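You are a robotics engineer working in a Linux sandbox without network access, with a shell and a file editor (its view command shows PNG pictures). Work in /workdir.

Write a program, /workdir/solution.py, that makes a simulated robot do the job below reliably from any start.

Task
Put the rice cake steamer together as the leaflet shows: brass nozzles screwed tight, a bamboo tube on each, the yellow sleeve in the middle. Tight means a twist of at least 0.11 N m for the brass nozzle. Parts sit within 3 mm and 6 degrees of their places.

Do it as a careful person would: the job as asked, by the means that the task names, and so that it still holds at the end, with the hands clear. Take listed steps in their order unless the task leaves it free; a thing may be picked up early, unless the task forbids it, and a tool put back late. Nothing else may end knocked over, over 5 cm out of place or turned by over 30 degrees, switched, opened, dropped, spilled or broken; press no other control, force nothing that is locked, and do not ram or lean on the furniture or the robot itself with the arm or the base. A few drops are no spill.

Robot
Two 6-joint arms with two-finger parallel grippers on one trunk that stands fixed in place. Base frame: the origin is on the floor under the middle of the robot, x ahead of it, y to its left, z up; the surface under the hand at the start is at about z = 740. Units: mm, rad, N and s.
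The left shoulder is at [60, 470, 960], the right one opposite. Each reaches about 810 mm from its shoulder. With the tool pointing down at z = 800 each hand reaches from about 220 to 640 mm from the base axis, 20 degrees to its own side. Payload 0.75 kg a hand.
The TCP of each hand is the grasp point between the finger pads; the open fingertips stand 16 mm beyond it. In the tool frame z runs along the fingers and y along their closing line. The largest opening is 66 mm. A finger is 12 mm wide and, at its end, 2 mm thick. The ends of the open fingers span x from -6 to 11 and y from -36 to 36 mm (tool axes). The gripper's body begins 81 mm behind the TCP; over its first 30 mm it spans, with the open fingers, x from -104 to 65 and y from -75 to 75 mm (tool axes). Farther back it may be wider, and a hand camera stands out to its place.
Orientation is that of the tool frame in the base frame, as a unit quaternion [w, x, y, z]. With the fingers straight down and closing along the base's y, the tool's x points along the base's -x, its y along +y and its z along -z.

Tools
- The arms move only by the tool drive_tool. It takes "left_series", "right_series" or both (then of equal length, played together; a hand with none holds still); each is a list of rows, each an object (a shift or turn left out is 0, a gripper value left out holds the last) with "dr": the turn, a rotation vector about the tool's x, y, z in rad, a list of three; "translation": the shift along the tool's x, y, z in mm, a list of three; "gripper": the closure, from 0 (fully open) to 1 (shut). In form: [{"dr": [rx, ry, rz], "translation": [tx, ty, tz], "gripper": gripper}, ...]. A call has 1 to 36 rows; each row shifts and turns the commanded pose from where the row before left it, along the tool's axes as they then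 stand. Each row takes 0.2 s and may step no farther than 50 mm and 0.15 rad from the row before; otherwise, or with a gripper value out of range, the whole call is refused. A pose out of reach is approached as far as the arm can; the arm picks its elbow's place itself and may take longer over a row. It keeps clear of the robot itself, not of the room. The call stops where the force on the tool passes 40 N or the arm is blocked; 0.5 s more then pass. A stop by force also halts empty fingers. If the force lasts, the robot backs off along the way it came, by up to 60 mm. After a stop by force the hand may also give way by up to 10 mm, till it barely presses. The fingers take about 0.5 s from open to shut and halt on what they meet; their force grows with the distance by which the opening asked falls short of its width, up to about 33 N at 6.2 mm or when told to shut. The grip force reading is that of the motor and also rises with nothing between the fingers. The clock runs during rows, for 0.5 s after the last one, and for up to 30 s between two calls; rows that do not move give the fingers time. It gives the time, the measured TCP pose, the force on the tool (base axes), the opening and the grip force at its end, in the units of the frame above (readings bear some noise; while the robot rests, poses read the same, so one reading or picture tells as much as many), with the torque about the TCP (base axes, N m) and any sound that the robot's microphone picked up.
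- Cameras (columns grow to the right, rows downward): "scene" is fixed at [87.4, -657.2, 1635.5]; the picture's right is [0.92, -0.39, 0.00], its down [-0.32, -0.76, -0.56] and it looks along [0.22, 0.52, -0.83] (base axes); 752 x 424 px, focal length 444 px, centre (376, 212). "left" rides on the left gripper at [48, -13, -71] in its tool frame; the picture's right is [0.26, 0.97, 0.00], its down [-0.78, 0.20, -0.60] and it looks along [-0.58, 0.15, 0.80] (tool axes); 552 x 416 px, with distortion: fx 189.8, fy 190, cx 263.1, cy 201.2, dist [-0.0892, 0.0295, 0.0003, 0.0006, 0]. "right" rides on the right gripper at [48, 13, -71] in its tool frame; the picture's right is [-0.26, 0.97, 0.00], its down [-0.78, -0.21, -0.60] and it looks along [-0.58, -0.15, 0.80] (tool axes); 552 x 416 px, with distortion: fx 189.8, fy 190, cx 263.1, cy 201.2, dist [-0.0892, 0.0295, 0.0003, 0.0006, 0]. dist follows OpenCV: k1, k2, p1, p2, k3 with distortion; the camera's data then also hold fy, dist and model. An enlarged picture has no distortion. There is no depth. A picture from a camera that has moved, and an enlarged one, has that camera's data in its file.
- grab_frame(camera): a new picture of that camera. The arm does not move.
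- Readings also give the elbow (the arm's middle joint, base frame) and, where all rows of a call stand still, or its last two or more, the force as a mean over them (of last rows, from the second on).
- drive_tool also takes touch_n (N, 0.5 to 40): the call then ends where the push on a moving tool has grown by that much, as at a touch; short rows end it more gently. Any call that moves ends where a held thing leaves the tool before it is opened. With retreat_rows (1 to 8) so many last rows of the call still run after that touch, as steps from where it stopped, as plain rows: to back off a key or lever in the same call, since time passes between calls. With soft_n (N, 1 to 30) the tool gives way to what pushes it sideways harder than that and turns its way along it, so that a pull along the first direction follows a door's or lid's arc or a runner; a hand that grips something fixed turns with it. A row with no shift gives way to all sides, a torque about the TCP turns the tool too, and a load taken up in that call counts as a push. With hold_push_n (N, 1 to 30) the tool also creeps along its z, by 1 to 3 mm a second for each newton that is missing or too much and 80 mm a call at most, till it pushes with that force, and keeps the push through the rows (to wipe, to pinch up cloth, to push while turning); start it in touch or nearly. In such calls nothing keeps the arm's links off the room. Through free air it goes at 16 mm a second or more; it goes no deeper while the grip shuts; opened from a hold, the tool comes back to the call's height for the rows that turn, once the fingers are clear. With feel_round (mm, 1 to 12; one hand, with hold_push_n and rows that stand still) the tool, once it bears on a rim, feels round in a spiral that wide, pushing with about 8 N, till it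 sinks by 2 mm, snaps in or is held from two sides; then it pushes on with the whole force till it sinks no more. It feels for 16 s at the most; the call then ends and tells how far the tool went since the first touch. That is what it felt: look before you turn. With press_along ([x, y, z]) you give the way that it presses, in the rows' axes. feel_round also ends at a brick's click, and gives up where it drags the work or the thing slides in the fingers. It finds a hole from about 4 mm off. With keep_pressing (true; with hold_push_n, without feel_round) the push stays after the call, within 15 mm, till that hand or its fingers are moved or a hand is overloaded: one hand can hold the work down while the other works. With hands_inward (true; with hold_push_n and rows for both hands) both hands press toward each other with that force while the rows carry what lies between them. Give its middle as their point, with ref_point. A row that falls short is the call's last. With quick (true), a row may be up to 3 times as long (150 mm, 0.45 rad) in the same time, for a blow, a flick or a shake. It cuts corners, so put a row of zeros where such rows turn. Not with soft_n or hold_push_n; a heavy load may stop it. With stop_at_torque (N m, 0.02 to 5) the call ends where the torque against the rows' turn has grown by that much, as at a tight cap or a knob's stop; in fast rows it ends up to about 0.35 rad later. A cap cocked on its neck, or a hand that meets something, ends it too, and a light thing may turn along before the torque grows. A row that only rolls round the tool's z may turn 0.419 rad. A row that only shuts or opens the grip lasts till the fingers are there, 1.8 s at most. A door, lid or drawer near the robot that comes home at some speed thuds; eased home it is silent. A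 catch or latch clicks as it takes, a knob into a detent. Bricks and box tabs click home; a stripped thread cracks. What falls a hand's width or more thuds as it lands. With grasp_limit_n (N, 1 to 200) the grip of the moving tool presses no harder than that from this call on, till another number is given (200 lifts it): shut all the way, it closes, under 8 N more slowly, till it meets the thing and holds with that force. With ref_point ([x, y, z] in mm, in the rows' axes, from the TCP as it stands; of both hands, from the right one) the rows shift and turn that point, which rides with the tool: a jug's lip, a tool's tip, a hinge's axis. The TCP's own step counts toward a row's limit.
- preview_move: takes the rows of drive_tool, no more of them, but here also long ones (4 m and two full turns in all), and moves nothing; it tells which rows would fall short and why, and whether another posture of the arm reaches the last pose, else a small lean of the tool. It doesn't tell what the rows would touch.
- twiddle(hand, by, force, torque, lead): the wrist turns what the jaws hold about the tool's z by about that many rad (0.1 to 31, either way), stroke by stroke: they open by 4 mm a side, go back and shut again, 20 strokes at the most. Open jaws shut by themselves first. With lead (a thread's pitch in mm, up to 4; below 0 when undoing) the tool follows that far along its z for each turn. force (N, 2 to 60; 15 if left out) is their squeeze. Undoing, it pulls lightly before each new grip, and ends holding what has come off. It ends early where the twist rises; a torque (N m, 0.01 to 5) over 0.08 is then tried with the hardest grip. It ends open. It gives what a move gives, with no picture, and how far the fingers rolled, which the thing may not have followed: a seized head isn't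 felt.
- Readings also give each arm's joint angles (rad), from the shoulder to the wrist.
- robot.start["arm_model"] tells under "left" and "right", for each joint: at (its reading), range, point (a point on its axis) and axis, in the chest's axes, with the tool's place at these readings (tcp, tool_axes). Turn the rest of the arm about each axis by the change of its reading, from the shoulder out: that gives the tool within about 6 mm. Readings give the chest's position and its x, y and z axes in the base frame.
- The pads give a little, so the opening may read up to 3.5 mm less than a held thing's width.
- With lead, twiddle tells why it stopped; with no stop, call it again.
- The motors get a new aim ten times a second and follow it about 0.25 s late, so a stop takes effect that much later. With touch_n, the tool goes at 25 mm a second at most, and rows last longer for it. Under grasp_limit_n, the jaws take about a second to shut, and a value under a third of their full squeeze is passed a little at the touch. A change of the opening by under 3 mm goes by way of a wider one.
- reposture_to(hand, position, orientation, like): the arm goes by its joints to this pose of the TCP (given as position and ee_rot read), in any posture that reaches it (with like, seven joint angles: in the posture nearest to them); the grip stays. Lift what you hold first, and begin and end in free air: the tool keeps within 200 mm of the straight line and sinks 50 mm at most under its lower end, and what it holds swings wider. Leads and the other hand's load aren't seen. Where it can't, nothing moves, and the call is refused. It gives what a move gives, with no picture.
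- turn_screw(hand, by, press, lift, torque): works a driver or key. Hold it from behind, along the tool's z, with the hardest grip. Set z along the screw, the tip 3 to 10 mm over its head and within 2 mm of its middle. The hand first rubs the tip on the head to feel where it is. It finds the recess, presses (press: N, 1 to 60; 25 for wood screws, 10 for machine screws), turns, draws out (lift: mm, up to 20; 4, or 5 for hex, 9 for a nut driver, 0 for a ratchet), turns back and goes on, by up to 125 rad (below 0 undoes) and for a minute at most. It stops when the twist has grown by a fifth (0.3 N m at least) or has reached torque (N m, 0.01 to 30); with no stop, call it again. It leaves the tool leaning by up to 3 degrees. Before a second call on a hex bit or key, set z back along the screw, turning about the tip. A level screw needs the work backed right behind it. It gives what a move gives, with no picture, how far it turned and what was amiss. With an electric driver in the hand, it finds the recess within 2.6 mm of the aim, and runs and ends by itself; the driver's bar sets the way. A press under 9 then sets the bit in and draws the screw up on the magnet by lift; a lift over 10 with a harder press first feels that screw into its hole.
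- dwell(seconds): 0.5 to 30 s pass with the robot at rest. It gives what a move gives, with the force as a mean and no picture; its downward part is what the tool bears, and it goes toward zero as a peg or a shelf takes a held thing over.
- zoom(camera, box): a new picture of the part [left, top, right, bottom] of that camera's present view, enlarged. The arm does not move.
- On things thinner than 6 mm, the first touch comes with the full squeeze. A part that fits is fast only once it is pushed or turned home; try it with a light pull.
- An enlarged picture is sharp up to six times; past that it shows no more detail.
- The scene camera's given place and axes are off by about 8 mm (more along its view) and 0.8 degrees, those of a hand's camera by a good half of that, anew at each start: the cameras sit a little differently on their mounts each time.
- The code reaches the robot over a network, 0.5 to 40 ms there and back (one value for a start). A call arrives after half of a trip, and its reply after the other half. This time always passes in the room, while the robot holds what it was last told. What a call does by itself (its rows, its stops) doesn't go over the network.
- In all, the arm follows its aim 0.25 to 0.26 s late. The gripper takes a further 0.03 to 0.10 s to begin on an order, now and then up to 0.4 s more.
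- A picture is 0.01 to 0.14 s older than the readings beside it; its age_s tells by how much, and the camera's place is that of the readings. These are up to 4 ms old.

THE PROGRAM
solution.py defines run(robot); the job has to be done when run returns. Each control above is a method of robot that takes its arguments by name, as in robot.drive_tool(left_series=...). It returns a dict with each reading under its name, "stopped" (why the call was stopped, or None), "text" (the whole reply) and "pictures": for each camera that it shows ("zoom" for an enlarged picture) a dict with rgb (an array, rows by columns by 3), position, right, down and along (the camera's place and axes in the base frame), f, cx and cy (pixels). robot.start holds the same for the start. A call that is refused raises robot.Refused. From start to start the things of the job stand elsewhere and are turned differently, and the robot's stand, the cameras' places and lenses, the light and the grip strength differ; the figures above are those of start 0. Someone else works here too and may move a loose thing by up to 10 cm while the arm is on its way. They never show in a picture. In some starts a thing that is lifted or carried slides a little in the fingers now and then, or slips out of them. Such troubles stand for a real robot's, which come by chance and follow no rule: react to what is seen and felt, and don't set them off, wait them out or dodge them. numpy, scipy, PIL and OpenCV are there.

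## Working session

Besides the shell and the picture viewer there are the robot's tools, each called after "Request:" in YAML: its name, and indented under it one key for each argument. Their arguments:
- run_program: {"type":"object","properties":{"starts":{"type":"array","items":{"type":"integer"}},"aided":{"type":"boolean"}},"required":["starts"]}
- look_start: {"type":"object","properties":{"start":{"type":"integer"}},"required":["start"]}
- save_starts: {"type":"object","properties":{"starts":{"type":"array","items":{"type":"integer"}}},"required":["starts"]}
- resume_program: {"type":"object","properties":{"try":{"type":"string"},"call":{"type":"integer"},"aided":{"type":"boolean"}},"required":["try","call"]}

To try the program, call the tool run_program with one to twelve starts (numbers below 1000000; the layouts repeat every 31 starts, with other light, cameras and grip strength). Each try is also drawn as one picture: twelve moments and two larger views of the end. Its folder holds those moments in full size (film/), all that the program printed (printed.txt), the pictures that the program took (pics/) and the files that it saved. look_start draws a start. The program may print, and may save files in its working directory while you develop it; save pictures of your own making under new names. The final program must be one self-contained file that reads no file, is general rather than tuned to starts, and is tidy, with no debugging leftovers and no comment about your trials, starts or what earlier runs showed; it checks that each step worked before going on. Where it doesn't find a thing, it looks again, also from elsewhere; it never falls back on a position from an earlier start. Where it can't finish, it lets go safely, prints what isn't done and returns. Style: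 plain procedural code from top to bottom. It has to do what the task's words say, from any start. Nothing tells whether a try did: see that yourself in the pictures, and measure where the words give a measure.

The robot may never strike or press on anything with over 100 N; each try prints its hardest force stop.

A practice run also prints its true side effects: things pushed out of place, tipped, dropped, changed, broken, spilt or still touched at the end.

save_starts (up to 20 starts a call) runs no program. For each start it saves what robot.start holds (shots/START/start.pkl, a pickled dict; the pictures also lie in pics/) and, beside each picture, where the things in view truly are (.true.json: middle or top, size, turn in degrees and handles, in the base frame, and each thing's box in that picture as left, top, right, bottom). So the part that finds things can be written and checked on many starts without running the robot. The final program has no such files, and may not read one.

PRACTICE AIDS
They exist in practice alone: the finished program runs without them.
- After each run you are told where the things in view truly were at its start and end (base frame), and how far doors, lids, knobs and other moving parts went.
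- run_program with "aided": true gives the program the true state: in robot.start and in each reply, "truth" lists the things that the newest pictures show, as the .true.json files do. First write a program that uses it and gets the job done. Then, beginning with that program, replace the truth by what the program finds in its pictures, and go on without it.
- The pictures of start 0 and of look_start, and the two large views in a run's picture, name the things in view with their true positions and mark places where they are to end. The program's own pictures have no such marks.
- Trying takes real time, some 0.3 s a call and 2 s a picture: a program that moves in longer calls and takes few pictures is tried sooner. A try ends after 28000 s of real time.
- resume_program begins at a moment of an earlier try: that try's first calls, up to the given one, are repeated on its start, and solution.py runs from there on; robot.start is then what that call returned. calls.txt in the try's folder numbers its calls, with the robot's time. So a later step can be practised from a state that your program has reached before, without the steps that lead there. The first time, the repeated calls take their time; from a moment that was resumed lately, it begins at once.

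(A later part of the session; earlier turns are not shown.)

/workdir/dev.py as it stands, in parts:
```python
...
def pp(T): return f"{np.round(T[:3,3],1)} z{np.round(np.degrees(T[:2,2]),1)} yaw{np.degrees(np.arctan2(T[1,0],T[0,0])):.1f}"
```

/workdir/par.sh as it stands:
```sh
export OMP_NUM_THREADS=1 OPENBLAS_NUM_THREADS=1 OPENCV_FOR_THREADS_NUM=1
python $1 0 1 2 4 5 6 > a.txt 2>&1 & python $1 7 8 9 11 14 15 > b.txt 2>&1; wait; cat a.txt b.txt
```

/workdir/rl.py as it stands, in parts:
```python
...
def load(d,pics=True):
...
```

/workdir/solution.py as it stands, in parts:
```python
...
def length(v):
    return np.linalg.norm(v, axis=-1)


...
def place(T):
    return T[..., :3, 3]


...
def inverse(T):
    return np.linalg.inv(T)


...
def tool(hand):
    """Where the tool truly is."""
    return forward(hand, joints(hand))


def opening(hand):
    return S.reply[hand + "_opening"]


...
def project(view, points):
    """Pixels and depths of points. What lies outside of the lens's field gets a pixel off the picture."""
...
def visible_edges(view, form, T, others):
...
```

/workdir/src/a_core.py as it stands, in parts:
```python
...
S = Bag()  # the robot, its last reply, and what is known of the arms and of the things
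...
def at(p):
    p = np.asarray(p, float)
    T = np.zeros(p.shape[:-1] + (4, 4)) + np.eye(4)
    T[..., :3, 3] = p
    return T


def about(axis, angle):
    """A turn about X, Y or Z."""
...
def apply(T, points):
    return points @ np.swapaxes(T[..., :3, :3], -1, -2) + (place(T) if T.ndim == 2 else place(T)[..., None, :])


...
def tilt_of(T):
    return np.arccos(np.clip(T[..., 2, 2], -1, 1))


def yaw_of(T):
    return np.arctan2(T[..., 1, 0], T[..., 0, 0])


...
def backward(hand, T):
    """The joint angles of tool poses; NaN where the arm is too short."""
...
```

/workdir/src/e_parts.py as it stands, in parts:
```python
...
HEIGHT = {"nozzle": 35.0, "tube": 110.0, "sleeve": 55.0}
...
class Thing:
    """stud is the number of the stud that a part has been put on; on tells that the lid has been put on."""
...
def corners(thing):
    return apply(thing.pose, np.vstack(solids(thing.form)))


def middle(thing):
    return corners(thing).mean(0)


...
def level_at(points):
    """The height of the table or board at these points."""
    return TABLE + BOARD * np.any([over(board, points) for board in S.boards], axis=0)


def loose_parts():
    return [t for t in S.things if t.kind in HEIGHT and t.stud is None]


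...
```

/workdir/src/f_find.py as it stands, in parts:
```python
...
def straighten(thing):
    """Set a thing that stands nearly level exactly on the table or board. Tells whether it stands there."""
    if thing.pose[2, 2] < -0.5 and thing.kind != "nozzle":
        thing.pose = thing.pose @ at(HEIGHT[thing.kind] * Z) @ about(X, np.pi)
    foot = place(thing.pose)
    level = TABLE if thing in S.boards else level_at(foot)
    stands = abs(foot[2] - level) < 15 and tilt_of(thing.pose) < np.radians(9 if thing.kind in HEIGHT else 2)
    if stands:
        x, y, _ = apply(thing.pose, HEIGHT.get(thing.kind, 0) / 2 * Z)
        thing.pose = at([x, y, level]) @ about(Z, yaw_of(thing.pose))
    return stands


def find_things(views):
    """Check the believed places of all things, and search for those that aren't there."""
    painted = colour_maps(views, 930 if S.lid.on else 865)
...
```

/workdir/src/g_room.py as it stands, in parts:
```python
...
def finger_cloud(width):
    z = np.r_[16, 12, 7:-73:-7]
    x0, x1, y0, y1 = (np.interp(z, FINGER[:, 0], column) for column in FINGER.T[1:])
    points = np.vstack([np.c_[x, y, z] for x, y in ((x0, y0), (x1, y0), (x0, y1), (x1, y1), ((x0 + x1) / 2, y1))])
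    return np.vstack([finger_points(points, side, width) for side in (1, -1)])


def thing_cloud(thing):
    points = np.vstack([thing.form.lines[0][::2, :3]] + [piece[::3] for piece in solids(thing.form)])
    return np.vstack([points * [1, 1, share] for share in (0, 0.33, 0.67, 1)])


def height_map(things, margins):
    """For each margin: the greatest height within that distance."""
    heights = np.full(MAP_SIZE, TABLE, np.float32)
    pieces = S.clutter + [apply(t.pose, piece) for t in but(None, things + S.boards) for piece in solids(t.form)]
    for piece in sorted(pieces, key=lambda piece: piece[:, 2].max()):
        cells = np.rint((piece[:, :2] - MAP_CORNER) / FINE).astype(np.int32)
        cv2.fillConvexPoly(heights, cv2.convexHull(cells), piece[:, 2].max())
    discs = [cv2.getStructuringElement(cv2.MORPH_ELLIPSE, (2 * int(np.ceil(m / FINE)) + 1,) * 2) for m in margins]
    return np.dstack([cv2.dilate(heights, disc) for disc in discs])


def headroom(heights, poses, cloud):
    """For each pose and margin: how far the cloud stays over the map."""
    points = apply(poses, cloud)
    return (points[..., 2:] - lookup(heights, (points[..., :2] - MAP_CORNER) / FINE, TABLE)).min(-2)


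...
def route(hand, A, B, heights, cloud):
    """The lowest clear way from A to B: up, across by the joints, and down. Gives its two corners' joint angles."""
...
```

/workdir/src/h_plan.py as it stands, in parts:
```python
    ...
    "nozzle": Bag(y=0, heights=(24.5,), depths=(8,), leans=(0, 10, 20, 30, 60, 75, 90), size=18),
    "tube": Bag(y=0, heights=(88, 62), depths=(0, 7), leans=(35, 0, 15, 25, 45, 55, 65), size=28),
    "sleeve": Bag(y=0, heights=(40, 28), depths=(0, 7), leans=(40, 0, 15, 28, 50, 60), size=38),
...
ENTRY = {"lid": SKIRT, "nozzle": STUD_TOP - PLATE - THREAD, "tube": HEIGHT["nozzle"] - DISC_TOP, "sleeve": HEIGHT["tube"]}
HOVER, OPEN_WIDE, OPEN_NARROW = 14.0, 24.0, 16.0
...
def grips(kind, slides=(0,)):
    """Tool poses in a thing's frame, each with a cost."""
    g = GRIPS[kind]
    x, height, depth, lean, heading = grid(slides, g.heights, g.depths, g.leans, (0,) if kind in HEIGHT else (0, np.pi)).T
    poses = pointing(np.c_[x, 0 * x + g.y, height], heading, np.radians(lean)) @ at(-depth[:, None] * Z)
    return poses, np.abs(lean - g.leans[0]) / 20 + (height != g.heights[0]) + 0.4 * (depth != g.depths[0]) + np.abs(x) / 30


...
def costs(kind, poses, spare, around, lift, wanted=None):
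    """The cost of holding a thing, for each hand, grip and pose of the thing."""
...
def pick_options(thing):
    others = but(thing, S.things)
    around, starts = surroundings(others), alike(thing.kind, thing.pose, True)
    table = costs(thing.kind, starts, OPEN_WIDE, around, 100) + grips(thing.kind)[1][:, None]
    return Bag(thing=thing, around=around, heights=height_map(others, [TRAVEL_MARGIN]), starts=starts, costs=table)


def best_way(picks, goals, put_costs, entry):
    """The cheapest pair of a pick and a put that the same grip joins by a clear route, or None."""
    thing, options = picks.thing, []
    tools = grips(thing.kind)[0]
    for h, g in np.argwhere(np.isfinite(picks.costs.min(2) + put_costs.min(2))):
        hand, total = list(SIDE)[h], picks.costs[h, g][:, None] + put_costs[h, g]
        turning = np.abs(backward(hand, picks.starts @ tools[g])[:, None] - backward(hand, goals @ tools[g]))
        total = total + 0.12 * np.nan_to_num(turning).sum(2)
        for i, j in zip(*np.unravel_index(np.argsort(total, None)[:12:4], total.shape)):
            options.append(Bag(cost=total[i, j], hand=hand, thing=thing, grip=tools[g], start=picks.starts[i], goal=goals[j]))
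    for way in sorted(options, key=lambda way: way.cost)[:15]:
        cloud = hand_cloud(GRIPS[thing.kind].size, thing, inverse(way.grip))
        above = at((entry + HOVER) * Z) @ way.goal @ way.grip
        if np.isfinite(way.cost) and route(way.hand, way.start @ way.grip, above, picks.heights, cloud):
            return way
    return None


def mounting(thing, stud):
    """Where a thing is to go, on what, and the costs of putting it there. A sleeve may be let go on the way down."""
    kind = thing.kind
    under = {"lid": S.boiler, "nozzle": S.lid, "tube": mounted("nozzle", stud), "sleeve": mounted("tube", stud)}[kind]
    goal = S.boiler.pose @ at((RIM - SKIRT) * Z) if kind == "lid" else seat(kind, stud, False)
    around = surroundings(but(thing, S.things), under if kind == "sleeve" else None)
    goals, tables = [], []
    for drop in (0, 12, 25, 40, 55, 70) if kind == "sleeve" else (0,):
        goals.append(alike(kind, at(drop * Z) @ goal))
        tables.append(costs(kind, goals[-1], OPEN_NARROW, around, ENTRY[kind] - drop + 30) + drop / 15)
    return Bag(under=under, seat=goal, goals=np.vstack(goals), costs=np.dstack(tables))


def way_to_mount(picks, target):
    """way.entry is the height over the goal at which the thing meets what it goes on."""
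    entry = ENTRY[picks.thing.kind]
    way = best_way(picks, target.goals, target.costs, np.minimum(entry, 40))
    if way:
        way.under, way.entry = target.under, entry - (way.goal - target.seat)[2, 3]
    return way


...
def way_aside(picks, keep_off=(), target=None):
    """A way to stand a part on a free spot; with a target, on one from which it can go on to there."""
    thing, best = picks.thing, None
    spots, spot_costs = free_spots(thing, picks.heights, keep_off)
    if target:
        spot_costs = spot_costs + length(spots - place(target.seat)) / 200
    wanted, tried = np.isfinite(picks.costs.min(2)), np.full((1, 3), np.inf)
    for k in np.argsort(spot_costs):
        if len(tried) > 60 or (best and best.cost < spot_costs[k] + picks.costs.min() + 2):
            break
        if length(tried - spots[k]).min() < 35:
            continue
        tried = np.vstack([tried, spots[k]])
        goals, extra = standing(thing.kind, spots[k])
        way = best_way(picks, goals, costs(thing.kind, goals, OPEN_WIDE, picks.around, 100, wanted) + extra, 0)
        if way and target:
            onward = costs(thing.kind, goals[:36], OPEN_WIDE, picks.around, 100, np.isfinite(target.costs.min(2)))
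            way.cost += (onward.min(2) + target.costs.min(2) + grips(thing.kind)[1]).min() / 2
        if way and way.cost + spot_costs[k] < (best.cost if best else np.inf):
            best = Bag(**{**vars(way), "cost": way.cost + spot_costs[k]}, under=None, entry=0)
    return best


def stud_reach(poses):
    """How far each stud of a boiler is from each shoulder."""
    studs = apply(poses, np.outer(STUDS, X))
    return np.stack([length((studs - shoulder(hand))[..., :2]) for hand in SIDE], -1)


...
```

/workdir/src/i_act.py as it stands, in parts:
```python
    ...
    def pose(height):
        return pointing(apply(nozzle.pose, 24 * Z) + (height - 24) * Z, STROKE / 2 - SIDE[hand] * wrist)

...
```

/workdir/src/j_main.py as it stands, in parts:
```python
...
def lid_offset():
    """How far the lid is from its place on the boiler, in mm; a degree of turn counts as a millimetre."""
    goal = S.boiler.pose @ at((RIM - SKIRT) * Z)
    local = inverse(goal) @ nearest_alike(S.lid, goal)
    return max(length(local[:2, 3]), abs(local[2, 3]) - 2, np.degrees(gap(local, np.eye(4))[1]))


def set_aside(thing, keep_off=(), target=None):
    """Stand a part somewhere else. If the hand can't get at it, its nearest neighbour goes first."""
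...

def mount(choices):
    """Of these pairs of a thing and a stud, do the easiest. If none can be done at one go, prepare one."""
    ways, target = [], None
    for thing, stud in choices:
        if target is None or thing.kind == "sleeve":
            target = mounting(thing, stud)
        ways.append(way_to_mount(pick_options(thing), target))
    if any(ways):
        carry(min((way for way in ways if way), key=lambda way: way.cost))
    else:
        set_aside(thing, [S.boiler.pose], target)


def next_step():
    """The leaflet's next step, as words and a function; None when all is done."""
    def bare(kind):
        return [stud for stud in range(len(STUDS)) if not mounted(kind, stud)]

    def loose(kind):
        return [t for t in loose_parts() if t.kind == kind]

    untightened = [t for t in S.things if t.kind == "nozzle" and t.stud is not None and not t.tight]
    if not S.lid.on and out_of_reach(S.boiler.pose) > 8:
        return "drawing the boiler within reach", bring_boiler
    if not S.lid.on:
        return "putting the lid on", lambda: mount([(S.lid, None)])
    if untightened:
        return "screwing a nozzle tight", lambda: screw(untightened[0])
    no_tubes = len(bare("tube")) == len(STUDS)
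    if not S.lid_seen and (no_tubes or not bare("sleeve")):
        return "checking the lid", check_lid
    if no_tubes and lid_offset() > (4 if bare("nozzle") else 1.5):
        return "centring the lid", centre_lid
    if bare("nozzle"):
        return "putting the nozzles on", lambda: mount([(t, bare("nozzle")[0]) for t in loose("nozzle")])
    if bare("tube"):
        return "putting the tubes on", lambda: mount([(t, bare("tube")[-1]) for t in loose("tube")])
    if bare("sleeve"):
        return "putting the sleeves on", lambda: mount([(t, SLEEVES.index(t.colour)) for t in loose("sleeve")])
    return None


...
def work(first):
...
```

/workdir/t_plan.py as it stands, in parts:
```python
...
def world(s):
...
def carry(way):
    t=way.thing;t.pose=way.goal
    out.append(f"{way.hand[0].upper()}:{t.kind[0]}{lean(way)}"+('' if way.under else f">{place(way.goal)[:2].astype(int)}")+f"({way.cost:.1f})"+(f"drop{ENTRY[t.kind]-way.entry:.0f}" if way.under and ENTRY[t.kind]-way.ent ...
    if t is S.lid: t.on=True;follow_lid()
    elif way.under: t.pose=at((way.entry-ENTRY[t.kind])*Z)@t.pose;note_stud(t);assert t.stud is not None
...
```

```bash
                if step is None:
                    for hand in SIDE:
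                        park(hand)
                    print("The steamer is put together.")
                    return
                doing, action = step
                action()
            break
        except (Trouble, S.robot.Refused) as trouble:
            print(f"While {doing}: {trouble}. Looking again.")
            let_go()
    let_go()
    print(f"Not done: {doing}, and what follows it in the leaflet.")
E
python - <<'E'
s=open('/workdir/src/b_move.py').read()
a=s.index('def settle');b=s.index('def jaws')
s=s[:a]+'''def settle(hand, T, point=np.zeros(3), within=0.6, axes=(1, 1, 1)):
    """Correct what the soft joints leave over, till a point of the tool's frame is where T has it along these axes."""
    for _ in range(6):
        A = tool(hand)
        miss, askew = (apply(T, point) - apply(A, point)) * axes, all(axes) and gap(A, T)[1] > 0.015
        if length(miss * [1, 1, 0.5]) < within and not askew:
            return
        step_to(hand, T if askew else at(0.9 * miss) @ A)


def roll(hand, angle, push=0.0):
    """Turn the last joint alone, and follow along the tool's z."""
    arm, n = S.arm[hand], int(abs(angle) / 0.41) + 1
    send(hand, [{"dr": [0, 0, float(angle / n)], "translation": [0, 0, float(push / n)]}] * n + [{}])
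    arm.aim = backward(hand, forward(hand, arm.aim) @ at(push * Z) @ about(Z, angle))
    arm.way[5] = np.sign(-SIDE[hand] * angle) or arm.way[5]


'''+s[b:]
open('/workdir/src/b_move.py','w').write(s)
E
cat > t_plan.py <<'E'
# planning only: things jump to their goals
__name__='x';exec(open('t_find.py').read())
def world(s):
    init();tr=truth(s);S.arm={h:Bag(offsets=np.zeros(6)) for h in SIDE};S.clutter=[];S.held=S.hold=None;S.lid_seen=False
    for t in S.things+S.boards:
        u=next(u for u in tr if u['name'].endswith(t.kind) and (t.colour or '') in u['name']);tr.remove(u)
        if t.kind in HEIGHT: t.pose=at(u['centre'])@about(Z,D(u['yaw']))@about(Y,D(u['tilt']))@at(-HEIGHT[t.kind]/2*Z)
        else: t.pose=at([*u['centre'][:2],u['foot_top_z'][0]])@about(Z,D(u['yaw']))
        if t.kind in HEIGHT and not u['tilt']: t.pose[2,3]=u['foot_top_z'][0]
        if t.kind in HEIGHT and u['tilt']: t.pose[2,3]+=u['foot_top_z'][0]-corners(t)[:,2].min()
    S.table=cv2.convexHull(np.vstack([corners(t)[:,:2] for t in S.things+S.boards]).astype(np.float32))
def lean(way):
    return f"{np.degrees(np.pi-tilt_of(way.grip)):.0f}"
def carry(way):
    t=way.thing;t.pose=way.goal
    out.append(f"{way.hand[0].upper()}:{t.kind[0]}{lean(way)}"+('' if way.under else f">{place(way.goal)[:2].astype(int)}")+f"({way.cost:.1f})"+(f"drop{ENTRY[t.kind]-way.entry:.0f}" if way.under and ENTRY[t.kind]-way.entry>1 else ''))
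    if t is S.lid: t.on=True;follow_lid()
    elif way.under: t.pose=at((way.entry-ENTRY[t.kind])*Z)@t.pose;note_stud(t);assert t.stud is not None
def drag(way,path):
    way.thing.pose=path[-1];out.append(f"{way.hand[0].upper()}:drag{lean(way)}x{way.grip[0,3]:.0f}>{place(path[-1])[:2].astype(int)}y{np.degrees(yaw_of(path[-1]))%180:.0f}({way.cost:.1f})")
def screw(n): n.tight=True;follow_lid()
def check_lid(): S.lid_seen=True
def play():
    global out
    out=[];t0=time.time()
    try:
        for k in range(40):
            st=next_step()
            if not st: break
            st[1]()
        else: out.append('LOOP')
    except Trouble as e: out.append('FAIL '+str(e))
    return f"{time.time()-t0:.0f}s "+' '.join(out)
if sys.argv[0]=='t_plan.py':
  for s in map(int,sys.argv[1:]):
    world(s);print(s,play(),flush=True)
E
cat > par2.sh <<'E'
export OMP_NUM_THREADS=1 OPENBLAS_NUM_THREADS=1 OPENCV_FOR_THREADS_NUM=1
python $1 0 1 2 3 4 5 6 7 > a.txt 2>&1 & python $1 8 9 10 11 12 13 14 15 > b.txt 2>&1; wait; cat a.txt b.txt
E
sh par2.sh t_plan.py
```

```text
0 16s R:t35>[ 465 -345](1.2) R:drag0x-0>[352 -92]y40(0.0) L:l0(1.3) R:n10(0.7) L:n20(1.5) L:n20(1.5) R:t35(0.2) R:t35(0.1) R:t35(0.2) R:s50(1.1) R:s50(1.7) R:s40(3.5)
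1 30s L:drag12x-2>[376  20]y80(0.6) L:l0(0.3) L:n10(0.9) L:n0(0.3) L:n20(2.8) R:t35(0.1) R:t35(0.3) R:s40>[ 435 -270](0.9) R:s50>[570  30](5.1) L:s40>[570 150](1.8) R:s40>[ 390 -330](1.0) L:s40>[570  30](1.8) L:s40>[570 150](1.8) L:s40>[570  30](1.8) L:s40>[570 150](1.8) L:s40>[570  30](1.8) L:s40>[570 150](1.8) L:s40>[570  30](1.8) L:s40>[570 150](1.8) L:s40>[570  30](1.8) L:s40>[570 150](1.8) L:s40>[570  30](1.8) L:s40>[570 150](1.8) L:s40>[570  30](1.8) L:s40>[570 150](1.8) L:s40>[570  30](1.8) L:s40>[570 150](1.8) L:s40>[570  30](1.8) L:s40>[570 150](1.8) L:s40>[570  30](1.8) L:s40>[570 150](1.8) L:s40>[570  30](1.8) L:s40>[570 150](1.8) L:s40>[570  30](1.8) L:s40>[570 150](1.8) L:s40>[570  30](1.8) LOOP
2 12s L:drag12x-2>[384  20]y90(0.6) L:l0(0.4) L:n20(1.1) L:n0(0.4) L:n0(0.3) R:t35(0.3) R:t35(0.2) R:t35(0.3) R:s50(1.0) R:s50(1.7) R:s60(3.5)
3 13s L:drag0x-0>[424  36]y90(0.0) L:l0(0.3) R:n10(0.6) L:n0(0.4) L:n20(1.6) L:t35(0.5) R:t35(0.2) R:t35(0.2) R:s50(1.1) R:s50(1.7) R:s40(5.2)drop70
4 18s R:s40>[ 570 -270](2.7) R:t35>[ 465 -225](1.2) L:drag24x38>[424 -36]y100(2.4) L:l10(1.0) L:n30(3.1) L:n20(1.4) L:n10(1.2) R:t35(0.2) R:t35(0.2) R:t35(0.1) R:s40(1.1) R:s50(1.1) R:s50(1.6)
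5 44s L:t35>[420 255](1.8) R:n20>[ 465 -195](3.4) L:drag24x-38>[400  28]y100(3.3) L:l0(0.4) R:n0(0.2) L:n0(0.5) L:n0(0.6) L:t35(0.1) L:t35(0.1) R:t35(0.2) R:s50(1.1) R:s50(1.7) R:s50(2.6)
6 12s L:drag0x-0>[384  36]y90(0.0) L:l0(0.4) L:n10(0.8) L:n0(0.3) L:n10(1.2) L:t35(0.1) R:t35(0.2) R:t35(0.2) R:s50(1.1) R:s28(5.3)drop55 R:s40(5.3)drop70
7 22s L:drag0x-35>[448 156]y90(2.0) L:l0(0.2) L:n0(0.3) L:n0(0.3) L:n0(0.3) L:t35(0.3) L:t35(0.4) R:t35(0.5) R:s50(1.2) L:s50(1.5) L:s15(4.3)drop12
8 44s R:t35>[ 390 -240](2.1) R:drag24x3>[392 -20]y120(1.2) L:l10(1.0) L:n30(1.9) L:n10(0.9) L:n20(1.4) R:t35(0.3) R:t35(0.4) R:s40>[ 390 -255](0.9) R:s40>[ 390 -375](0.9) R:s40>[ 390 -255](0.9) R:s40>[ 390 -375](0.9) R:s40>[ 390 -255](0.9) R:s40>[ 390 -375](0.9) R:s40>[ 390 -255](0.9) R:s40>[ 390 -375](0.9) R:s40>[ 390 -255](0.9) R:s40>[ 390 -375](0.9) R:s40>[ 390 -255](0.9) R:s40>[ 390 -375](0.9) R:s40>[ 390 -255](0.9) R:s40>[ 390 -375](0.9) R:s40>[ 390 -255](0.9) R:s40>[ 390 -375](0.9) R:s40>[ 390 -255](0.9) R:s40>[ 390 -375](0.9) R:s40>[ 390 -255](0.9) R:s40>[ 390 -375](0.9) R:s40>[ 390 -255](0.9) R:s40>[ 390 -375](0.9) R:s40>[ 390 -255](0.9) R:s40>[ 390 -375](0.9) R:s40>[ 390 -255](0.9) R:s40>[ 390 -375](0.9) R:s40>[ 390 -255](0.9) R:s40>[ 390 -375](0.9) LOOP
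9 30s R:s15>[ 540 -195](3.6) L:n0>[390 315](2.4) R:drag24x38>[400  28]y110(4.7) L:l0(0.4) L:n20(1.4) L:n0(0.3) L:n0(0.3) R:t35(0.3) R:t35(0.2) R:t35(0.3) R:s50(1.0) R:s50(1.4) R:s50(4.4)
10 11s L:l20(1.5) R:n0(0.5) R:n20(1.3) L:n0(0.9) R:t35(0.3) R:t35(0.3) R:t35(0.3) R:s40(1.0) R:s50(1.3) R:s60(2.1)
11 16s R:drag12x-2>[400 -52]y110(0.6) L:l20(1.4) L:n30(3.3) L:n20(1.3) L:n0(0.3) R:t35(0.2) R:t35(0.2) R:t35(0.1) R:s50(1.1) R:s40(1.2) R:s50(2.6)
12 26s R:n0>[ 360 -225](1.0) R:drag12x2>[400 -28]y90(0.6) L:l0(0.9) R:n0(0.2) L:n10(1.1) L:n10(1.4) L:t35(0.1) R:t35(0.1) R:t35(0.1) R:s50(1.6) R:s50(1.7) R:s40(1.8)
13 20s L:t45>[570   0](2.8) R:n10>[ 450 -375](3.9) R:drag0x-0>[400 -28]y80(0.5) L:l0(0.3) R:n0(0.2) L:n10(0.8) L:n0(0.3) R:t35(0.2) R:t35(0.2) R:t45(1.4) R:s50(1.0) R:s50(1.7) R:s50(6.0)
14 33s L:n0>[330 315](1.8) L:drag0x-0>[400  84]y50(0.0) L:l0(0.2) L:n0(0.2) L:n0(0.3) L:n0(0.4) L:t35(0.5) R:t35(0.4) L:t35(0.7) R:s50(1.0) R:s40(5.1)drop70 L:s40(7.0)
15 15s R:n0>[ 525 -210](1.1) R:drag12x-2>[376 -28]y90(1.7) L:l0(0.3) R:n0(0.1) L:n10(0.8) L:n0(0.3) R:t35(0.1) R:t35(0.2) R:t35(0.2) R:s50(1.0) R:s50(1.5) R:s50(3.8)
```

```bash
cd /workdir; cat > t_d.py <<'E'
exec(open('t_plan.py').read())
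world(8)
t=[t for t in S.things if t.kind=='tube' and tilt_of(t.pose)>1][0];print(pp(t.pose),corners(t)[:,2].min())
p=pick_options(t);print(p.costs.min(2))
G=grips('tube')[0]
for g in (5,12,13):
  T=p.starts@G[g];k=np.argsort(T[:,2,2])[:2]
  for i in k: print(g,pp(T[i]),backward('right',T[i]),headroom(p.around[0],T[i][None],finger_cloud(52)),headroom(p.around[1],T[i][None],BODY))
E
python t_d.py
```

```text
[ 394. -505.  748.] z[-57.3  -0. ] yaw-180.0 734.0
[[inf inf inf inf inf inf inf inf inf inf inf inf inf inf inf inf inf inf inf inf inf inf inf inf inf inf inf inf]
 [inf inf inf inf inf inf inf inf inf inf inf inf inf inf inf inf inf inf inf inf inf inf inf inf inf inf inf inf]]
5 [ 306. -505.  748.] z[32.9  0. ] yaw0.0 [-0.26  0.43  2.86  2.92  0.75 -0.05] [[-6.25 -6.25 -6.25 -6.25]] [[24.53 24.53 24.53 24.53]]
5 [ 372. -505.  748.] z[-32.9  -0. ] yaw-180.0 [-0.08  0.72  1.76 -0.05  1.28 -0.05] [[-6.25 -6.25 -6.25 -6.25]] [[24.53 24.53 24.53 24.53]]
12 [ 302.  -505.   753.7] z[32.9  0. ] yaw0.0 [-0.27  0.39  2.88  2.91  0.73 -0.05] [[-0.52 -0.52 -0.52 -0.52]] [[30.26 30.26 30.26 30.26]]
12 [ 376.  -505.   753.7] z[-32.9  -0. ] yaw-180.0 [-0.08  0.71  1.74 -0.05  1.3  -0.05] [[-0.52 -0.52 -0.52 -0.52]] [[30.26 30.26 30.26 30.26]]
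13 [ 303.  -505.   754.3] z[24.2  0. ] yaw0.0 [-0.22  0.26  2.79  2.87  0.35  0.06] [[-1. -1. -1. -1.]] [[54.68 54.68 54.68 54.68]]
13 [ 375.  -505.   754.3] z[-24.2  -0. ] yaw-180.0 [-0.09  0.6   1.89 -0.04  1.09 -0.06] [[-1. -1. -1. -1.]] [[54.68 54.68 54.68 54.68]]
```

```bash
cd /workdir; python - <<'E'
s=open('src/h_plan.py').read()
s=s.replace('depths=(0, 7)','depths=(0, 9)')
s=s.replace('def best_way(picks, goals, put_costs, entry):','def best_way(picks, goals, put_costs):')
s=s.replace('''        above = at((entry + HOVER) * Z) @ way.goal @ way.grip
        if np.isfinite(way.cost) and route(way.hand, way.start @ way.grip, above, picks.heights, cloud):''','''        if np.isfinite(way.cost) and route(way.hand, way.start @ way.grip, way.goal @ way.grip, picks.heights, cloud):''')
s=s.replace('+ drop / 15)','+ drop / 12 + 6 * (drop > 40))')
s=s.replace('''    entry = ENTRY[picks.thing.kind]
    way = best_way(picks, target.goals, target.costs, np.minimum(entry, 40))
    if way:
        way.under, way.entry = target.under, entry - (way.goal - target.seat)[2, 3]
''','''    way = best_way(picks, target.goals, target.costs)
    if way:
        way.under, way.entry = target.under, ENTRY[picks.thing.kind] - (way.goal - target.seat)[2, 3]
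''')
a=s.index('        way = best_way(picks, goals, costs(');b=s.index('def stud_reach')
s=s[:a]+'''        way = best_way(picks, goals, costs(thing.kind, goals, OPEN_WIDE, picks.around, 100, wanted) + extra)
        if way:
            way.under, way.entry, way.onward = None, 0, 0
            if target:
                again = costs(thing.kind, goals[:36], OPEN_WIDE, picks.around, 100, np.isfinite(target.costs.min(2)))
                way.onward = (again.min(2) + target.costs.min(2) + grips(thing.kind)[1]).min()
            way.cost += spot_costs[k] + way.onward
            best = way if way.cost < (best.cost if best else np.inf) else best
    return best


'''+s[b:]
s=s.replace('''    wanted, tried = np.isfinite''','''    least = picks.costs.min() + (target.costs.min() if target else 0)
    wanted, tried = np.isfinite''').replace('best.cost < spot_costs[k] + picks.costs.min() + 2','best.cost < spot_costs[k] + least + 2.5')
open('src/h_plan.py','w').write(s)

s=open('src/j_main.py').read()
a=s.index('def mount(');b=s.index('def next_step')
s=s[:a]+'''def mount(choices):
    """Of these pairs of a thing and a stud, do the easiest. A part that is awkward is first stood somewhere better."""
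    options, target = [], None
    for thing, stud in choices:
        if target is None or thing.kind == "sleeve":
            target = mounting(thing, stud)
        way = way_to_mount(pick_options(thing), target)
        options.append((way.cost if way else np.inf, way, thing, target))
    cost, way, thing, target = min(options, key=lambda option: option[0])
    if way is None:
        return set_aside(thing, [S.boiler.pose], target)
    aside = cost > 7 and thing.kind in HEIGHT and way_aside(pick_options(thing), [S.boiler.pose], target)
    carry(aside if aside and aside.onward + 3 < cost else way)


'''+s[b:]
open('src/j_main.py','w').write(s)

s=open('src/f_find.py').read()
s=s.replace('''    """Set a thing that stands nearly level exactly on the table or board. Tells whether it stands there."""
    if thing.pose[2, 2] < -0.5 and thing.kind != "nozzle":''','''    """Let a thing rest exactly on the table or on a board. Tells whether it stands level there."""
    if thing.pose[2, 2] < -0.5 and thing.kind in ("tube", "sleeve"):''')
s=s.replace('''@ about(Z, yaw_of(thing.pose))
    return stands''','''@ about(Z, yaw_of(thing.pose))
    elif thing.kind in HEIGHT:
        cloud = apply(thing.pose, thing_cloud(thing))
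        air = (cloud[:, 2] - level_at(cloud)).min()
        thing.pose = at(-air * Z * (abs(air) < 6)) @ thing.pose
    return stands''')
open('src/f_find.py','w').write(s)

s=open('src/g_room.py').read()
a=s.index('def thing_cloud');b=s.index('def height_map')
tc=s[a:b];s=s[:a]+s[b:]
open('src/g_room.py','w').write(s)
s=open('src/e_parts.py').read()
s=s.replace('def middle(',tc+'def middle(')
open('src/e_parts.py','w').write(s)
s=open('t_plan.py').read()
s=s.replace("if t.kind in HEIGHT and u['tilt']: t.pose[2,3]+=u['foot_top_z'][0]-corners(t)[:,2].min()","pass").replace("    S.table=","    for t in loose_parts(): straighten(t)\n    S.table=")
open('t_plan.py','w').write(s)
E
sh par2.sh t_plan.py
```

```text
0 14s R:t35>[ 465 -345](1.2) R:drag0x-0>[352 -92]y40(0.0) L:l0(1.3) R:n10(0.7) L:n20(1.5) L:n20(1.5) R:t35(0.2) R:t35(0.1) R:t35(0.2) R:s50(1.1) R:s50(1.6) R:s40(3.6)
1 12s L:drag12x-2>[376  20]y80(0.6) L:l0(0.3) L:n10(0.9) L:n0(0.3) L:n10(2.8) R:t35(0.1) R:t35(0.3) R:s40>[ 435 -270](0.9) R:t65>[540 -60](10.6) R:t35(0.2) R:s50(1.0) R:s50(1.6) R:s60(4.8)
2 10s L:drag12x-2>[384  20]y90(0.6) L:l0(0.4) L:n20(1.1) L:n0(0.4) L:n0(0.3) R:t35(0.3) R:t35(0.2) R:t35(0.3) R:s50(1.0) R:s50(1.7) R:s60(3.4)
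3 10s L:drag0x-0>[424  36]y90(0.0) L:l0(0.3) R:n10(0.6) L:n0(0.4) L:n20(1.6) L:t35(0.5) R:t35(0.2) R:t35(0.2) R:s50(1.1) R:s50(1.7) R:s60(5.9)
4 13s R:s40>[ 570 -270](2.7) R:t35>[ 465 -225](1.2) L:drag24x38>[424 -36]y100(2.4) L:l10(1.0) L:n30(3.1) L:n20(1.4) L:n0(1.1) R:t35(0.2) R:t35(0.2) R:t35(0.1) R:s40(1.1) R:s50(1.1) R:s50(1.6)
5 29s L:t35>[420 255](1.8) R:n20>[ 465 -195](3.4) L:drag24x-38>[400  28]y100(3.3) L:l0(0.4) R:n0(0.2) L:n0(0.5) L:n0(0.6) L:t35(0.1) L:t35(0.1) R:t35(0.2) R:s50(1.1) R:s50(1.7) R:s50(2.5)
6 14s L:drag0x-0>[384  36]y90(0.0) L:l0(0.4) L:n10(0.8) L:n0(0.3) L:n10(1.2) L:t35(0.1) R:t35(0.2) R:t35(0.2) R:s50(1.1) R:s40(4.3) R:s40>[555 -30](5.4) L:s40(3.1)
7 19s L:drag0x-35>[448 156]y90(2.0) L:l0(0.2) L:n0(0.3) L:n0(0.3) L:n0(0.3) L:t35(0.3) L:t35(0.4) R:t35(0.5) R:s50(1.2) L:s50(1.5) L:s15(4.0)
8 21s R:t35>[ 390 -240](2.1) R:drag24x3>[392 -20]y120(1.2) L:l10(1.0) L:n30(1.9) L:n10(0.9) L:n20(1.4) R:t35(0.3) R:t35(0.4) R:t45(1.9) R:s40(1.1) R:s50(1.6) R:s50(2.1)
9 25s R:s28>[ 540 -195](3.7) L:n0>[390 315](2.4) R:drag24x38>[400  28]y110(4.7) L:l0(0.4) L:n20(1.4) L:n0(0.3) L:n0(0.3) R:t35(0.3) R:t35(0.2) R:t35(0.3) R:s50(1.0) R:s50(1.4) R:s50(2.2)
10 8s L:l20(1.5) R:n0(0.5) R:n20(1.3) L:n0(0.9) R:t35(0.3) R:t35(0.3) R:t35(0.3) R:s40(1.0) R:s50(1.3) R:s60(2.1)
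11 9s R:drag12x-2>[400 -52]y110(0.6) L:l20(1.4) L:n30(3.3) L:n20(1.3) L:n0(0.3) R:t35(0.2) R:t35(0.2) R:t35(0.1) R:s50(1.1) R:s40(1.2) R:s50(2.6)
12 17s R:n0>[ 360 -225](1.0) R:drag12x2>[400 -28]y90(0.6) L:l0(0.9) R:n0(0.2) L:n10(1.1) L:n10(1.4) L:t35(0.1) R:t35(0.1) R:t35(0.1) R:s50(1.6) R:s50(1.7) R:s40(1.7)
13 16s L:t45>[570   0](2.8) R:n10>[ 450 -375](3.9) R:drag0x-0>[400 -28]y80(0.5) L:l0(0.3) R:n0(0.2) L:n10(0.8) L:n0(0.3) R:t35(0.2) R:t35(0.2) R:t45(1.4) R:s50(1.0) R:s50(1.7) R:s50(6.1)
14 34s L:n0>[330 315](1.8) L:drag0x-0>[400  84]y50(0.0) L:l0(0.2) L:n0(0.2) L:n0(0.3) L:n0(0.4) L:t35(0.5) R:t35(0.4) L:t35(0.7) R:s50(1.0) R:s40>[ 405 -120](4.7) L:s40(3.0) R:s40>[ 375 -150](7.7) L:s60(5.4)
15 14s R:n0>[ 525 -210](1.1) R:drag12x-2>[376 -28]y90(1.7) L:l0(0.3) R:n0(0.1) L:n10(0.8) L:n0(0.3) R:t35(0.1) R:t35(0.2) R:t35(0.2) R:s50(1.0) R:s50(1.5) R:s50(3.3)
```

```bash
cd /workdir; cat > dev.py <<'E'


import pickle as _pk, time as _tm, resource as _rs
np.set_printoptions(suppress=True,precision=2,linewidth=200)
RESUME=None
_tr=open('trace.txt','w')
def note(*a): print(f"{getattr(S.robot,'n',0)} {S.reply['time']:.0f}s",*a,file=_tr,flush=True)
_print=print
def print(*a,**k):
    _print(*a,**k)
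    if 'file' not in k: note('PRINT',*a)
class Logged:
    def __init__(s,robot,n=0):
        s.r=robot;s.start=robot.start;s.Refused=robot.Refused;s.n=n;s.truth=robot.start.get('truth');s.f=open('log.pkl','wb');s.put('start',{},robot.start)
    def put(s,name,k,r):
        r=dict(r)
        r['pictures']={c:{**p,'rgb':cv2.imencode('.png',p['rgb'],[cv2.IMWRITE_PNG_COMPRESSION,1])[1]} for c,p in r.get('pictures',{}).items()}
        _pk.dump((name,k,r),s.f);s.f.flush()
    def __getattr__(s,name):
        def f(**k):
            r=getattr(s.r,name)(**k);s.n+=1;s.put(name,k,r)
            if r.get('pictures') and 'truth' in r: s.truth=r['truth']
            if r.get('stopped') or r.get('sound'): note('EVENT',r.get('stopped'),r.get('sound'))
            return r
        return f
def state(): return {**{k:v for k,v in vars(S).items() if k not in('robot','reply','things','boards','boiler','lid','held')},'all':[{k:v for k,v in vars(t).items() if k!='form'} for t in S.things+S.boards]}
def setstate(d):
    al=[]
    for v in d.pop('all'): t=Thing(v['kind'],v['colour']);vars(t).update(v);al.append(t)
    vars(S).update(d);S.things,S.boards=al[:-2],al[-2:];S.boiler,S.lid=al[:2];S.held=None
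def sketch(view,t,name):
    a=view.rgb.copy();a[~view.usable]//=2
    p,_=visible_edges(view,t.form,t.pose,but(t,S.things))
    for u in project(view,p)[0]: cv2.circle(a,tuple(int(v*16) for v in u),12,(255,0,255),-1,cv2.LINE_AA,4)
    cv2.imwrite(f'd{S.robot.n:04d}_{name}.jpg',a[...,::-1])
def pp(T): return f"{np.round(T[:3,3],1)} z{np.round(np.degrees(T[:2,2]),1)} yaw{np.degrees(np.arctan2(T[1,0],T[0,0])):.1f}"
def true_of(t):
    c=[u for u in S.robot.truth or [] if u['name'].endswith(t.kind) and (t.colour or '') in u['name']]
    if not c: return ''
    u=min(c,key=lambda u:length(middle(t)-u['centre']));return f"TRUE {u['centre']} {u['yaw']} T{u['tilt']}".replace('.0','')
def wrap(name):
    def deco(f):
        old=globals()[name];globals()[name]=lambda *a,**k:f(old,*a,**k)
    return deco
_last=[0]
@wrap('fit')
def _(old,*a,**k):
    r=old(*a,**k);_last[0]=max(_last[0],r[1]);return r
@wrap('measure')
def _(old,view,t,*a,**k):
    b=t.pose;_last[0]=0
    try: return old(view,t,*a,**k)
    finally: sketch(view,t,t.kind);note('  meas',t,pp(t.pose),'d',np.round(place(t.pose)-place(b),1),f'{_last[0]:.2f}',true_of(t))
@wrap('next_step')
def _(old):
    r=old();_pk.dump(state(),open(f'ck{S.robot.n}.pkl','wb'));note('STEP',r and r[0],f'cpu {_tm.process_time():.0f}',f'lid {lid_offset():.1f}' if S.lid.on else '');return r
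@wrap('grasp')
def _(old,w):
    note(' grasp',w.hand,w.thing,f'lean {np.degrees(np.pi-tilt_of(w.grip)):.0f} cost {w.cost:.1f}',pp(w.start),'to',pp(w.goal) if hasattr(w,'goal') else '')
    r=old(w);note('  gripped',r,opening(w.hand),S.reply[w.hand+'_grasp_force']);return r
@wrap('lower')
def _(old,h,g,e):
    n=S.robot.n;r=old(h,g,e);note(f'  lowered {r:.1f} in {S.robot.n-n}',np.round(apply(inverse(g)@tool(h),place(S.hold)),1),S.reply[h+'_wrist_force']);return r
@wrap('survey')
def _(old,n):
    try: return old(n)
    finally:
        note('SURVEY',n,[np.degrees(a.offsets).round(1).tolist() for a in S.arm.values()])
        for t in S.things: note('   ',t,t.stud,t.pose is not None and pp(t.pose))
_tw=[]
@wrap('twist')
def _(old,h):
    r=old(h);_tw.append(r);return r
@wrap('screw_stroke')
def _(old,h,t,*a):
    del _tw[:-1];p=place(tool(h));r=old(h,t,*a);note(f'  stroke {h} {r[0]/6.283:.2f} idle {_tw[0]:.2f}',np.round(np.array(_tw[1:])-_tw[0],2),np.round(place(tool(h))-p,1),opening(h),S.reply[h+'_grasp_force']);return r
@wrap('run')
def _(old,robot):
    try:
        if not RESUME: return old(Logged(robot))
        setstate(_pk.load(open(f'/workdir/runs/{RESUME[0]}/ck{RESUME[1]}.pkl','rb')));S.robot=Logged(robot,RESUME[1]);S.reply=robot.start
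        sv=globals()['survey'];globals()['survey']=lambda n:n and sv(n);work(0)
    finally: print(f"time {S.reply['time']:.0f} cpu {_tm.process_time():.0f} MB {_rs.getrusage(0).ru_maxrss/1000:.0f}")
E
cat > build.sh <<'E'
cd /workdir; cat src/*.py dev.py > solution.py
if [ -n "$1" ]; then sed -i "s/^RESUME=None/RESUME=('$1',$2)/" solution.py; fi
python -m pyflakes solution.py 2>/dev/null | head
E
sh build.sh
```

```text
(no output)
```

Request:
run_program:
  starts: [2,3,10]
  aided: true

```text
start 2: the program ran to its end; ended at 969 s after 762 calls; force stops 0; side effects: none; picture: runs/021_start2/film.png
truly, at the start (base frame, mm): steamer boiler middle [451.0, 20.0, 772.0], turned -32.0 degrees; steamer lid middle [485.0, 368.0, 764.0], turned -87.0 degrees; bamboo tube middle [307.0, -293.0, 805.0], turned -106.0 degrees; red rattan sleeve middle [316.0, -223.0, 777.0], turned -105.0 degrees; bamboo tube middle [476.0, -253.0, 805.0], turned -54.0 degrees; yellow rattan sleeve middle [373.0, -407.0, 767.0], turned 173.0 degrees; bamboo tube middle [359.0, -148.0, 805.0], turned -47.0 degrees; green rattan sleeve middle [555.0, -220.0, 767.0], turned 2.0 degrees; brass nozzle middle [273.0, 273.0, 757.0], turned -99.0 degrees; brass nozzle middle [332.0, 418.0, 767.0], turned -165.0 degrees; brass nozzle middle [586.0, 182.0, 757.0], turned -76.0 degrees; tube board middle [403.0, -242.0, 756.0], turned -90.0 degrees; nozzle board middle [445.0, 366.0, 756.0], turned -87.0 degrees
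truly, at the end (base frame, mm): steamer boiler middle [377.0, 24.0, 772.0], turned -92.0 degrees; steamer lid middle [377.0, 23.0, 811.0], turned -92.0 degrees; bamboo tube middle [375.0, -47.0, 875.0], turned -50.0 degrees; red rattan sleeve middle [378.0, 91.0, 848.0], turned -60.0 degrees; bamboo tube middle [377.0, 22.0, 875.0], turned 5.0 degrees; yellow rattan sleeve middle [376.0, 22.0, 848.0], turned -112.0 degrees; bamboo tube middle [379.0, 92.0, 875.0], turned 28.0 degrees; green rattan sleeve middle [375.0, -47.0, 848.0], turned 27.0 degrees; brass nozzle middle [375.0, -47.0, 826.0], turned -175.0 degrees; brass nozzle middle [377.0, 23.0, 826.0], turned 156.0 degrees; brass nozzle middle [380.0, 93.0, 826.0], turned -152.0 degrees; nozzle board middle [445.0, 366.0, 756.0], turned -87.0 degrees; tube board middle [403.0, -242.0, 756.0], turned -90.0 degrees; red tea towel middle [452.0, -746.0, 762.0]
The steamer is put together.
time 969 cpu 77 MB 233

start 3: the program ran to its end; ended at 1268 s after 984 calls; force stops 0; side effects: none; picture: runs/021_start3/film.png
truly, at the start (base frame, mm): steamer boiler middle [439.0, 24.0, 772.0], turned -94.0 degrees; steamer lid middle [505.0, 319.0, 764.0], turned -91.0 degrees; bamboo tube middle [538.0, -207.0, 795.0], turned -56.0 degrees; red rattan sleeve middle [281.0, -303.0, 767.0], turned 20.0 degrees; bamboo tube middle [588.0, 50.0, 795.0], turned 98.0 degrees; yellow rattan sleeve middle [396.0, -335.0, 777.0], turned -116.0 degrees; bamboo tube middle [311.0, -167.0, 805.0], turned -64.0 degrees; green rattan sleeve middle [470.0, -411.0, 767.0], turned -134.0 degrees; brass nozzle middle [359.0, 354.0, 767.0], turned 6.0 degrees; brass nozzle middle [329.0, 24.0,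 757.0], turned 56.0 degrees; brass nozzle middle [315.0, -97.0, 757.0], turned -10.0 degrees; nozzle board middle [465.0, 320.0, 756.0], turned -91.0 degrees; tube board middle [410.0, -255.0, 756.0], turned -90.0 degrees; steamer leaflet middle [750.0, 19.0, 873.0], turned -82.0 degrees
truly, at the end (base frame, mm): steamer boiler middle [387.0, 28.0, 772.0], turned -82.0 degrees; steamer lid middle [388.0, 28.0, 811.0], turned -82.0 degrees; bamboo tube middle [538.0, -207.0, 795.0], turned -56.0 degrees; red rattan sleeve middle [281.0, -303.0, 767.0], turned 20.0 degrees; bamboo tube middle [588.0, 50.0, 795.0], turned 98.0 degrees; yellow rattan sleeve middle [396.0, -335.0, 777.0], turned -117.0 degrees; bamboo tube middle [311.0, -167.0, 805.0], turned -64.0 degrees; green rattan sleeve middle [470.0, -411.0, 767.0], turned -134.0 degrees; brass nozzle middle [388.0, 28.0, 826.0], turned -23.0 degrees; brass nozzle middle [397.0, -41.0, 826.0], turned 60.0 degrees; brass nozzle middle [379.0, 97.0, 826.0], turned 35.0 degrees; nozzle board middle [465.0, 320.0, 756.0], turned -91.0 degrees; tube board middle [410.0, -255.0, 756.0], turned -90.0 degrees
Not done: centring the lid, and what follows it in the leaflet.
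time 1268 cpu 77 MB 236

start 10: the program crashed; ended at 272 s after 197 calls; force stops 0; side effects: none; picture: runs/021_start10/film.png
truly, at the start (base frame, mm): steamer boiler middle [441.0, -40.0, 772.0], turned -86.0 degrees; steamer lid middle [432.0, 296.0, 764.0], turned -100.0 degrees; bamboo tube middle [302.0, -432.0, 795.0], turned 177.0 degrees; red rattan sleeve middle [262.0, -241.0, 777.0], turned 122.0 degrees; bamboo tube middle [451.0, -442.0, 795.0], turned 84.0 degrees; yellow rattan sleeve middle [423.0, -353.0, 777.0], turned -47.0 degrees; bamboo tube middle [356.0, -232.0, 805.0], turned 163.0 degrees; green rattan sleeve middle [282.0, -122.0, 767.0], turned 134.0 degrees; brass nozzle middle [328.0, 20.0, 757.0], turned 53.0 degrees; brass nozzle middle [303.0, 99.0, 757.0], turned 41.0 degrees; brass nozzle middle [314.0, 330.0, 767.0], turned 132.0 degrees; tube board middle [360.0, -305.0, 756.0], turned -90.0 degrees; steamer leaflet middle [689.0, 23.0, 873.0], turned -79.0 degrees; nozzle board middle [393.0, 303.0, 756.0], turned -100.0 degrees
truly, at the end (base frame, mm): steamer boiler middle [441.0, -40.0, 772.0], turned -86.0 degrees; steamer lid middle [434.0, 296.0, 764.0], turned -100.0 degrees; bamboo tube middle [302.0, -432.0, 795.0], turned 177.0 degrees; red rattan sleeve middle [262.0, -241.0, 777.0], turned 122.0 degrees; bamboo tube middle [451.0, -442.0, 795.0], turned 84.0 degrees; yellow rattan sleeve middle [423.0, -353.0, 777.0], turned -47.0 degrees; bamboo tube middle [356.0, -232.0, 805.0], turned 163.0 degrees; green rattan sleeve middle [282.0, -122.0, 767.0], turned 134.0 degrees; brass nozzle middle [328.0, 20.0, 757.0], turned 53.0 degrees; brass nozzle middle [303.0, 99.0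, 757.0], turned 41.0 degrees; brass nozzle middle [314.0, 330.0, 767.0], turned 132.0 degrees; tube board middle [360.0, -305.0, 756.0], turned -90.0 degrees; nozzle board middle [393.0, 303.0, 756.0], turned -100.0 degrees
While putting the lid on: the boiler isn't seen where it should be. Looking again.
time 272 cpu 57 MB 240
Traceback (most recent call last):
  File "solution.py", line 1873, in <lambda>
    old=globals()[name];globals()[name]=lambda *a,**k:f(old,*a,**k)
                                                      ~^^^^^^^^^^^^
  File "solution.py", line 1910, in _
    if not RESUME: return old(Logged(robot))
                          ~~~^^^^^^^^^^^^^^^
  File "solution.py", line 1808, in run
    work(0)
    ~~~~^^^
  File "solution.py", line 1815, in work
    survey(attempt)
    ~~~~~~^^^^^^^^^
  File "solution.py", line 1873, in <lambda>
    old=globals()[name];globals()[name]=lambda *a,**k:f(old,*a,**k)
                                                      ~^^^^^^^^^^^^
  File "solution.py", line 1896, in _
    try: return old(n)
                ~~~^^^
  File "solution.py", line 1672, in survey
    find_things(views)
    ~~~~~~~~~~~^^^^^^^
  File "solution.py", line 1036, in find_things
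    feet = [TABLE + BOARD / 2] + [TABLE + RIM - SKIRT + PLATE] * S.lid.on
                                 ~~~~~~~~~~~~~~~~~~~~~~~~~~~~~~^~~~~~~~~~
TypeError: can't multiply sequence by non-int of type 'numpy.bool'
```

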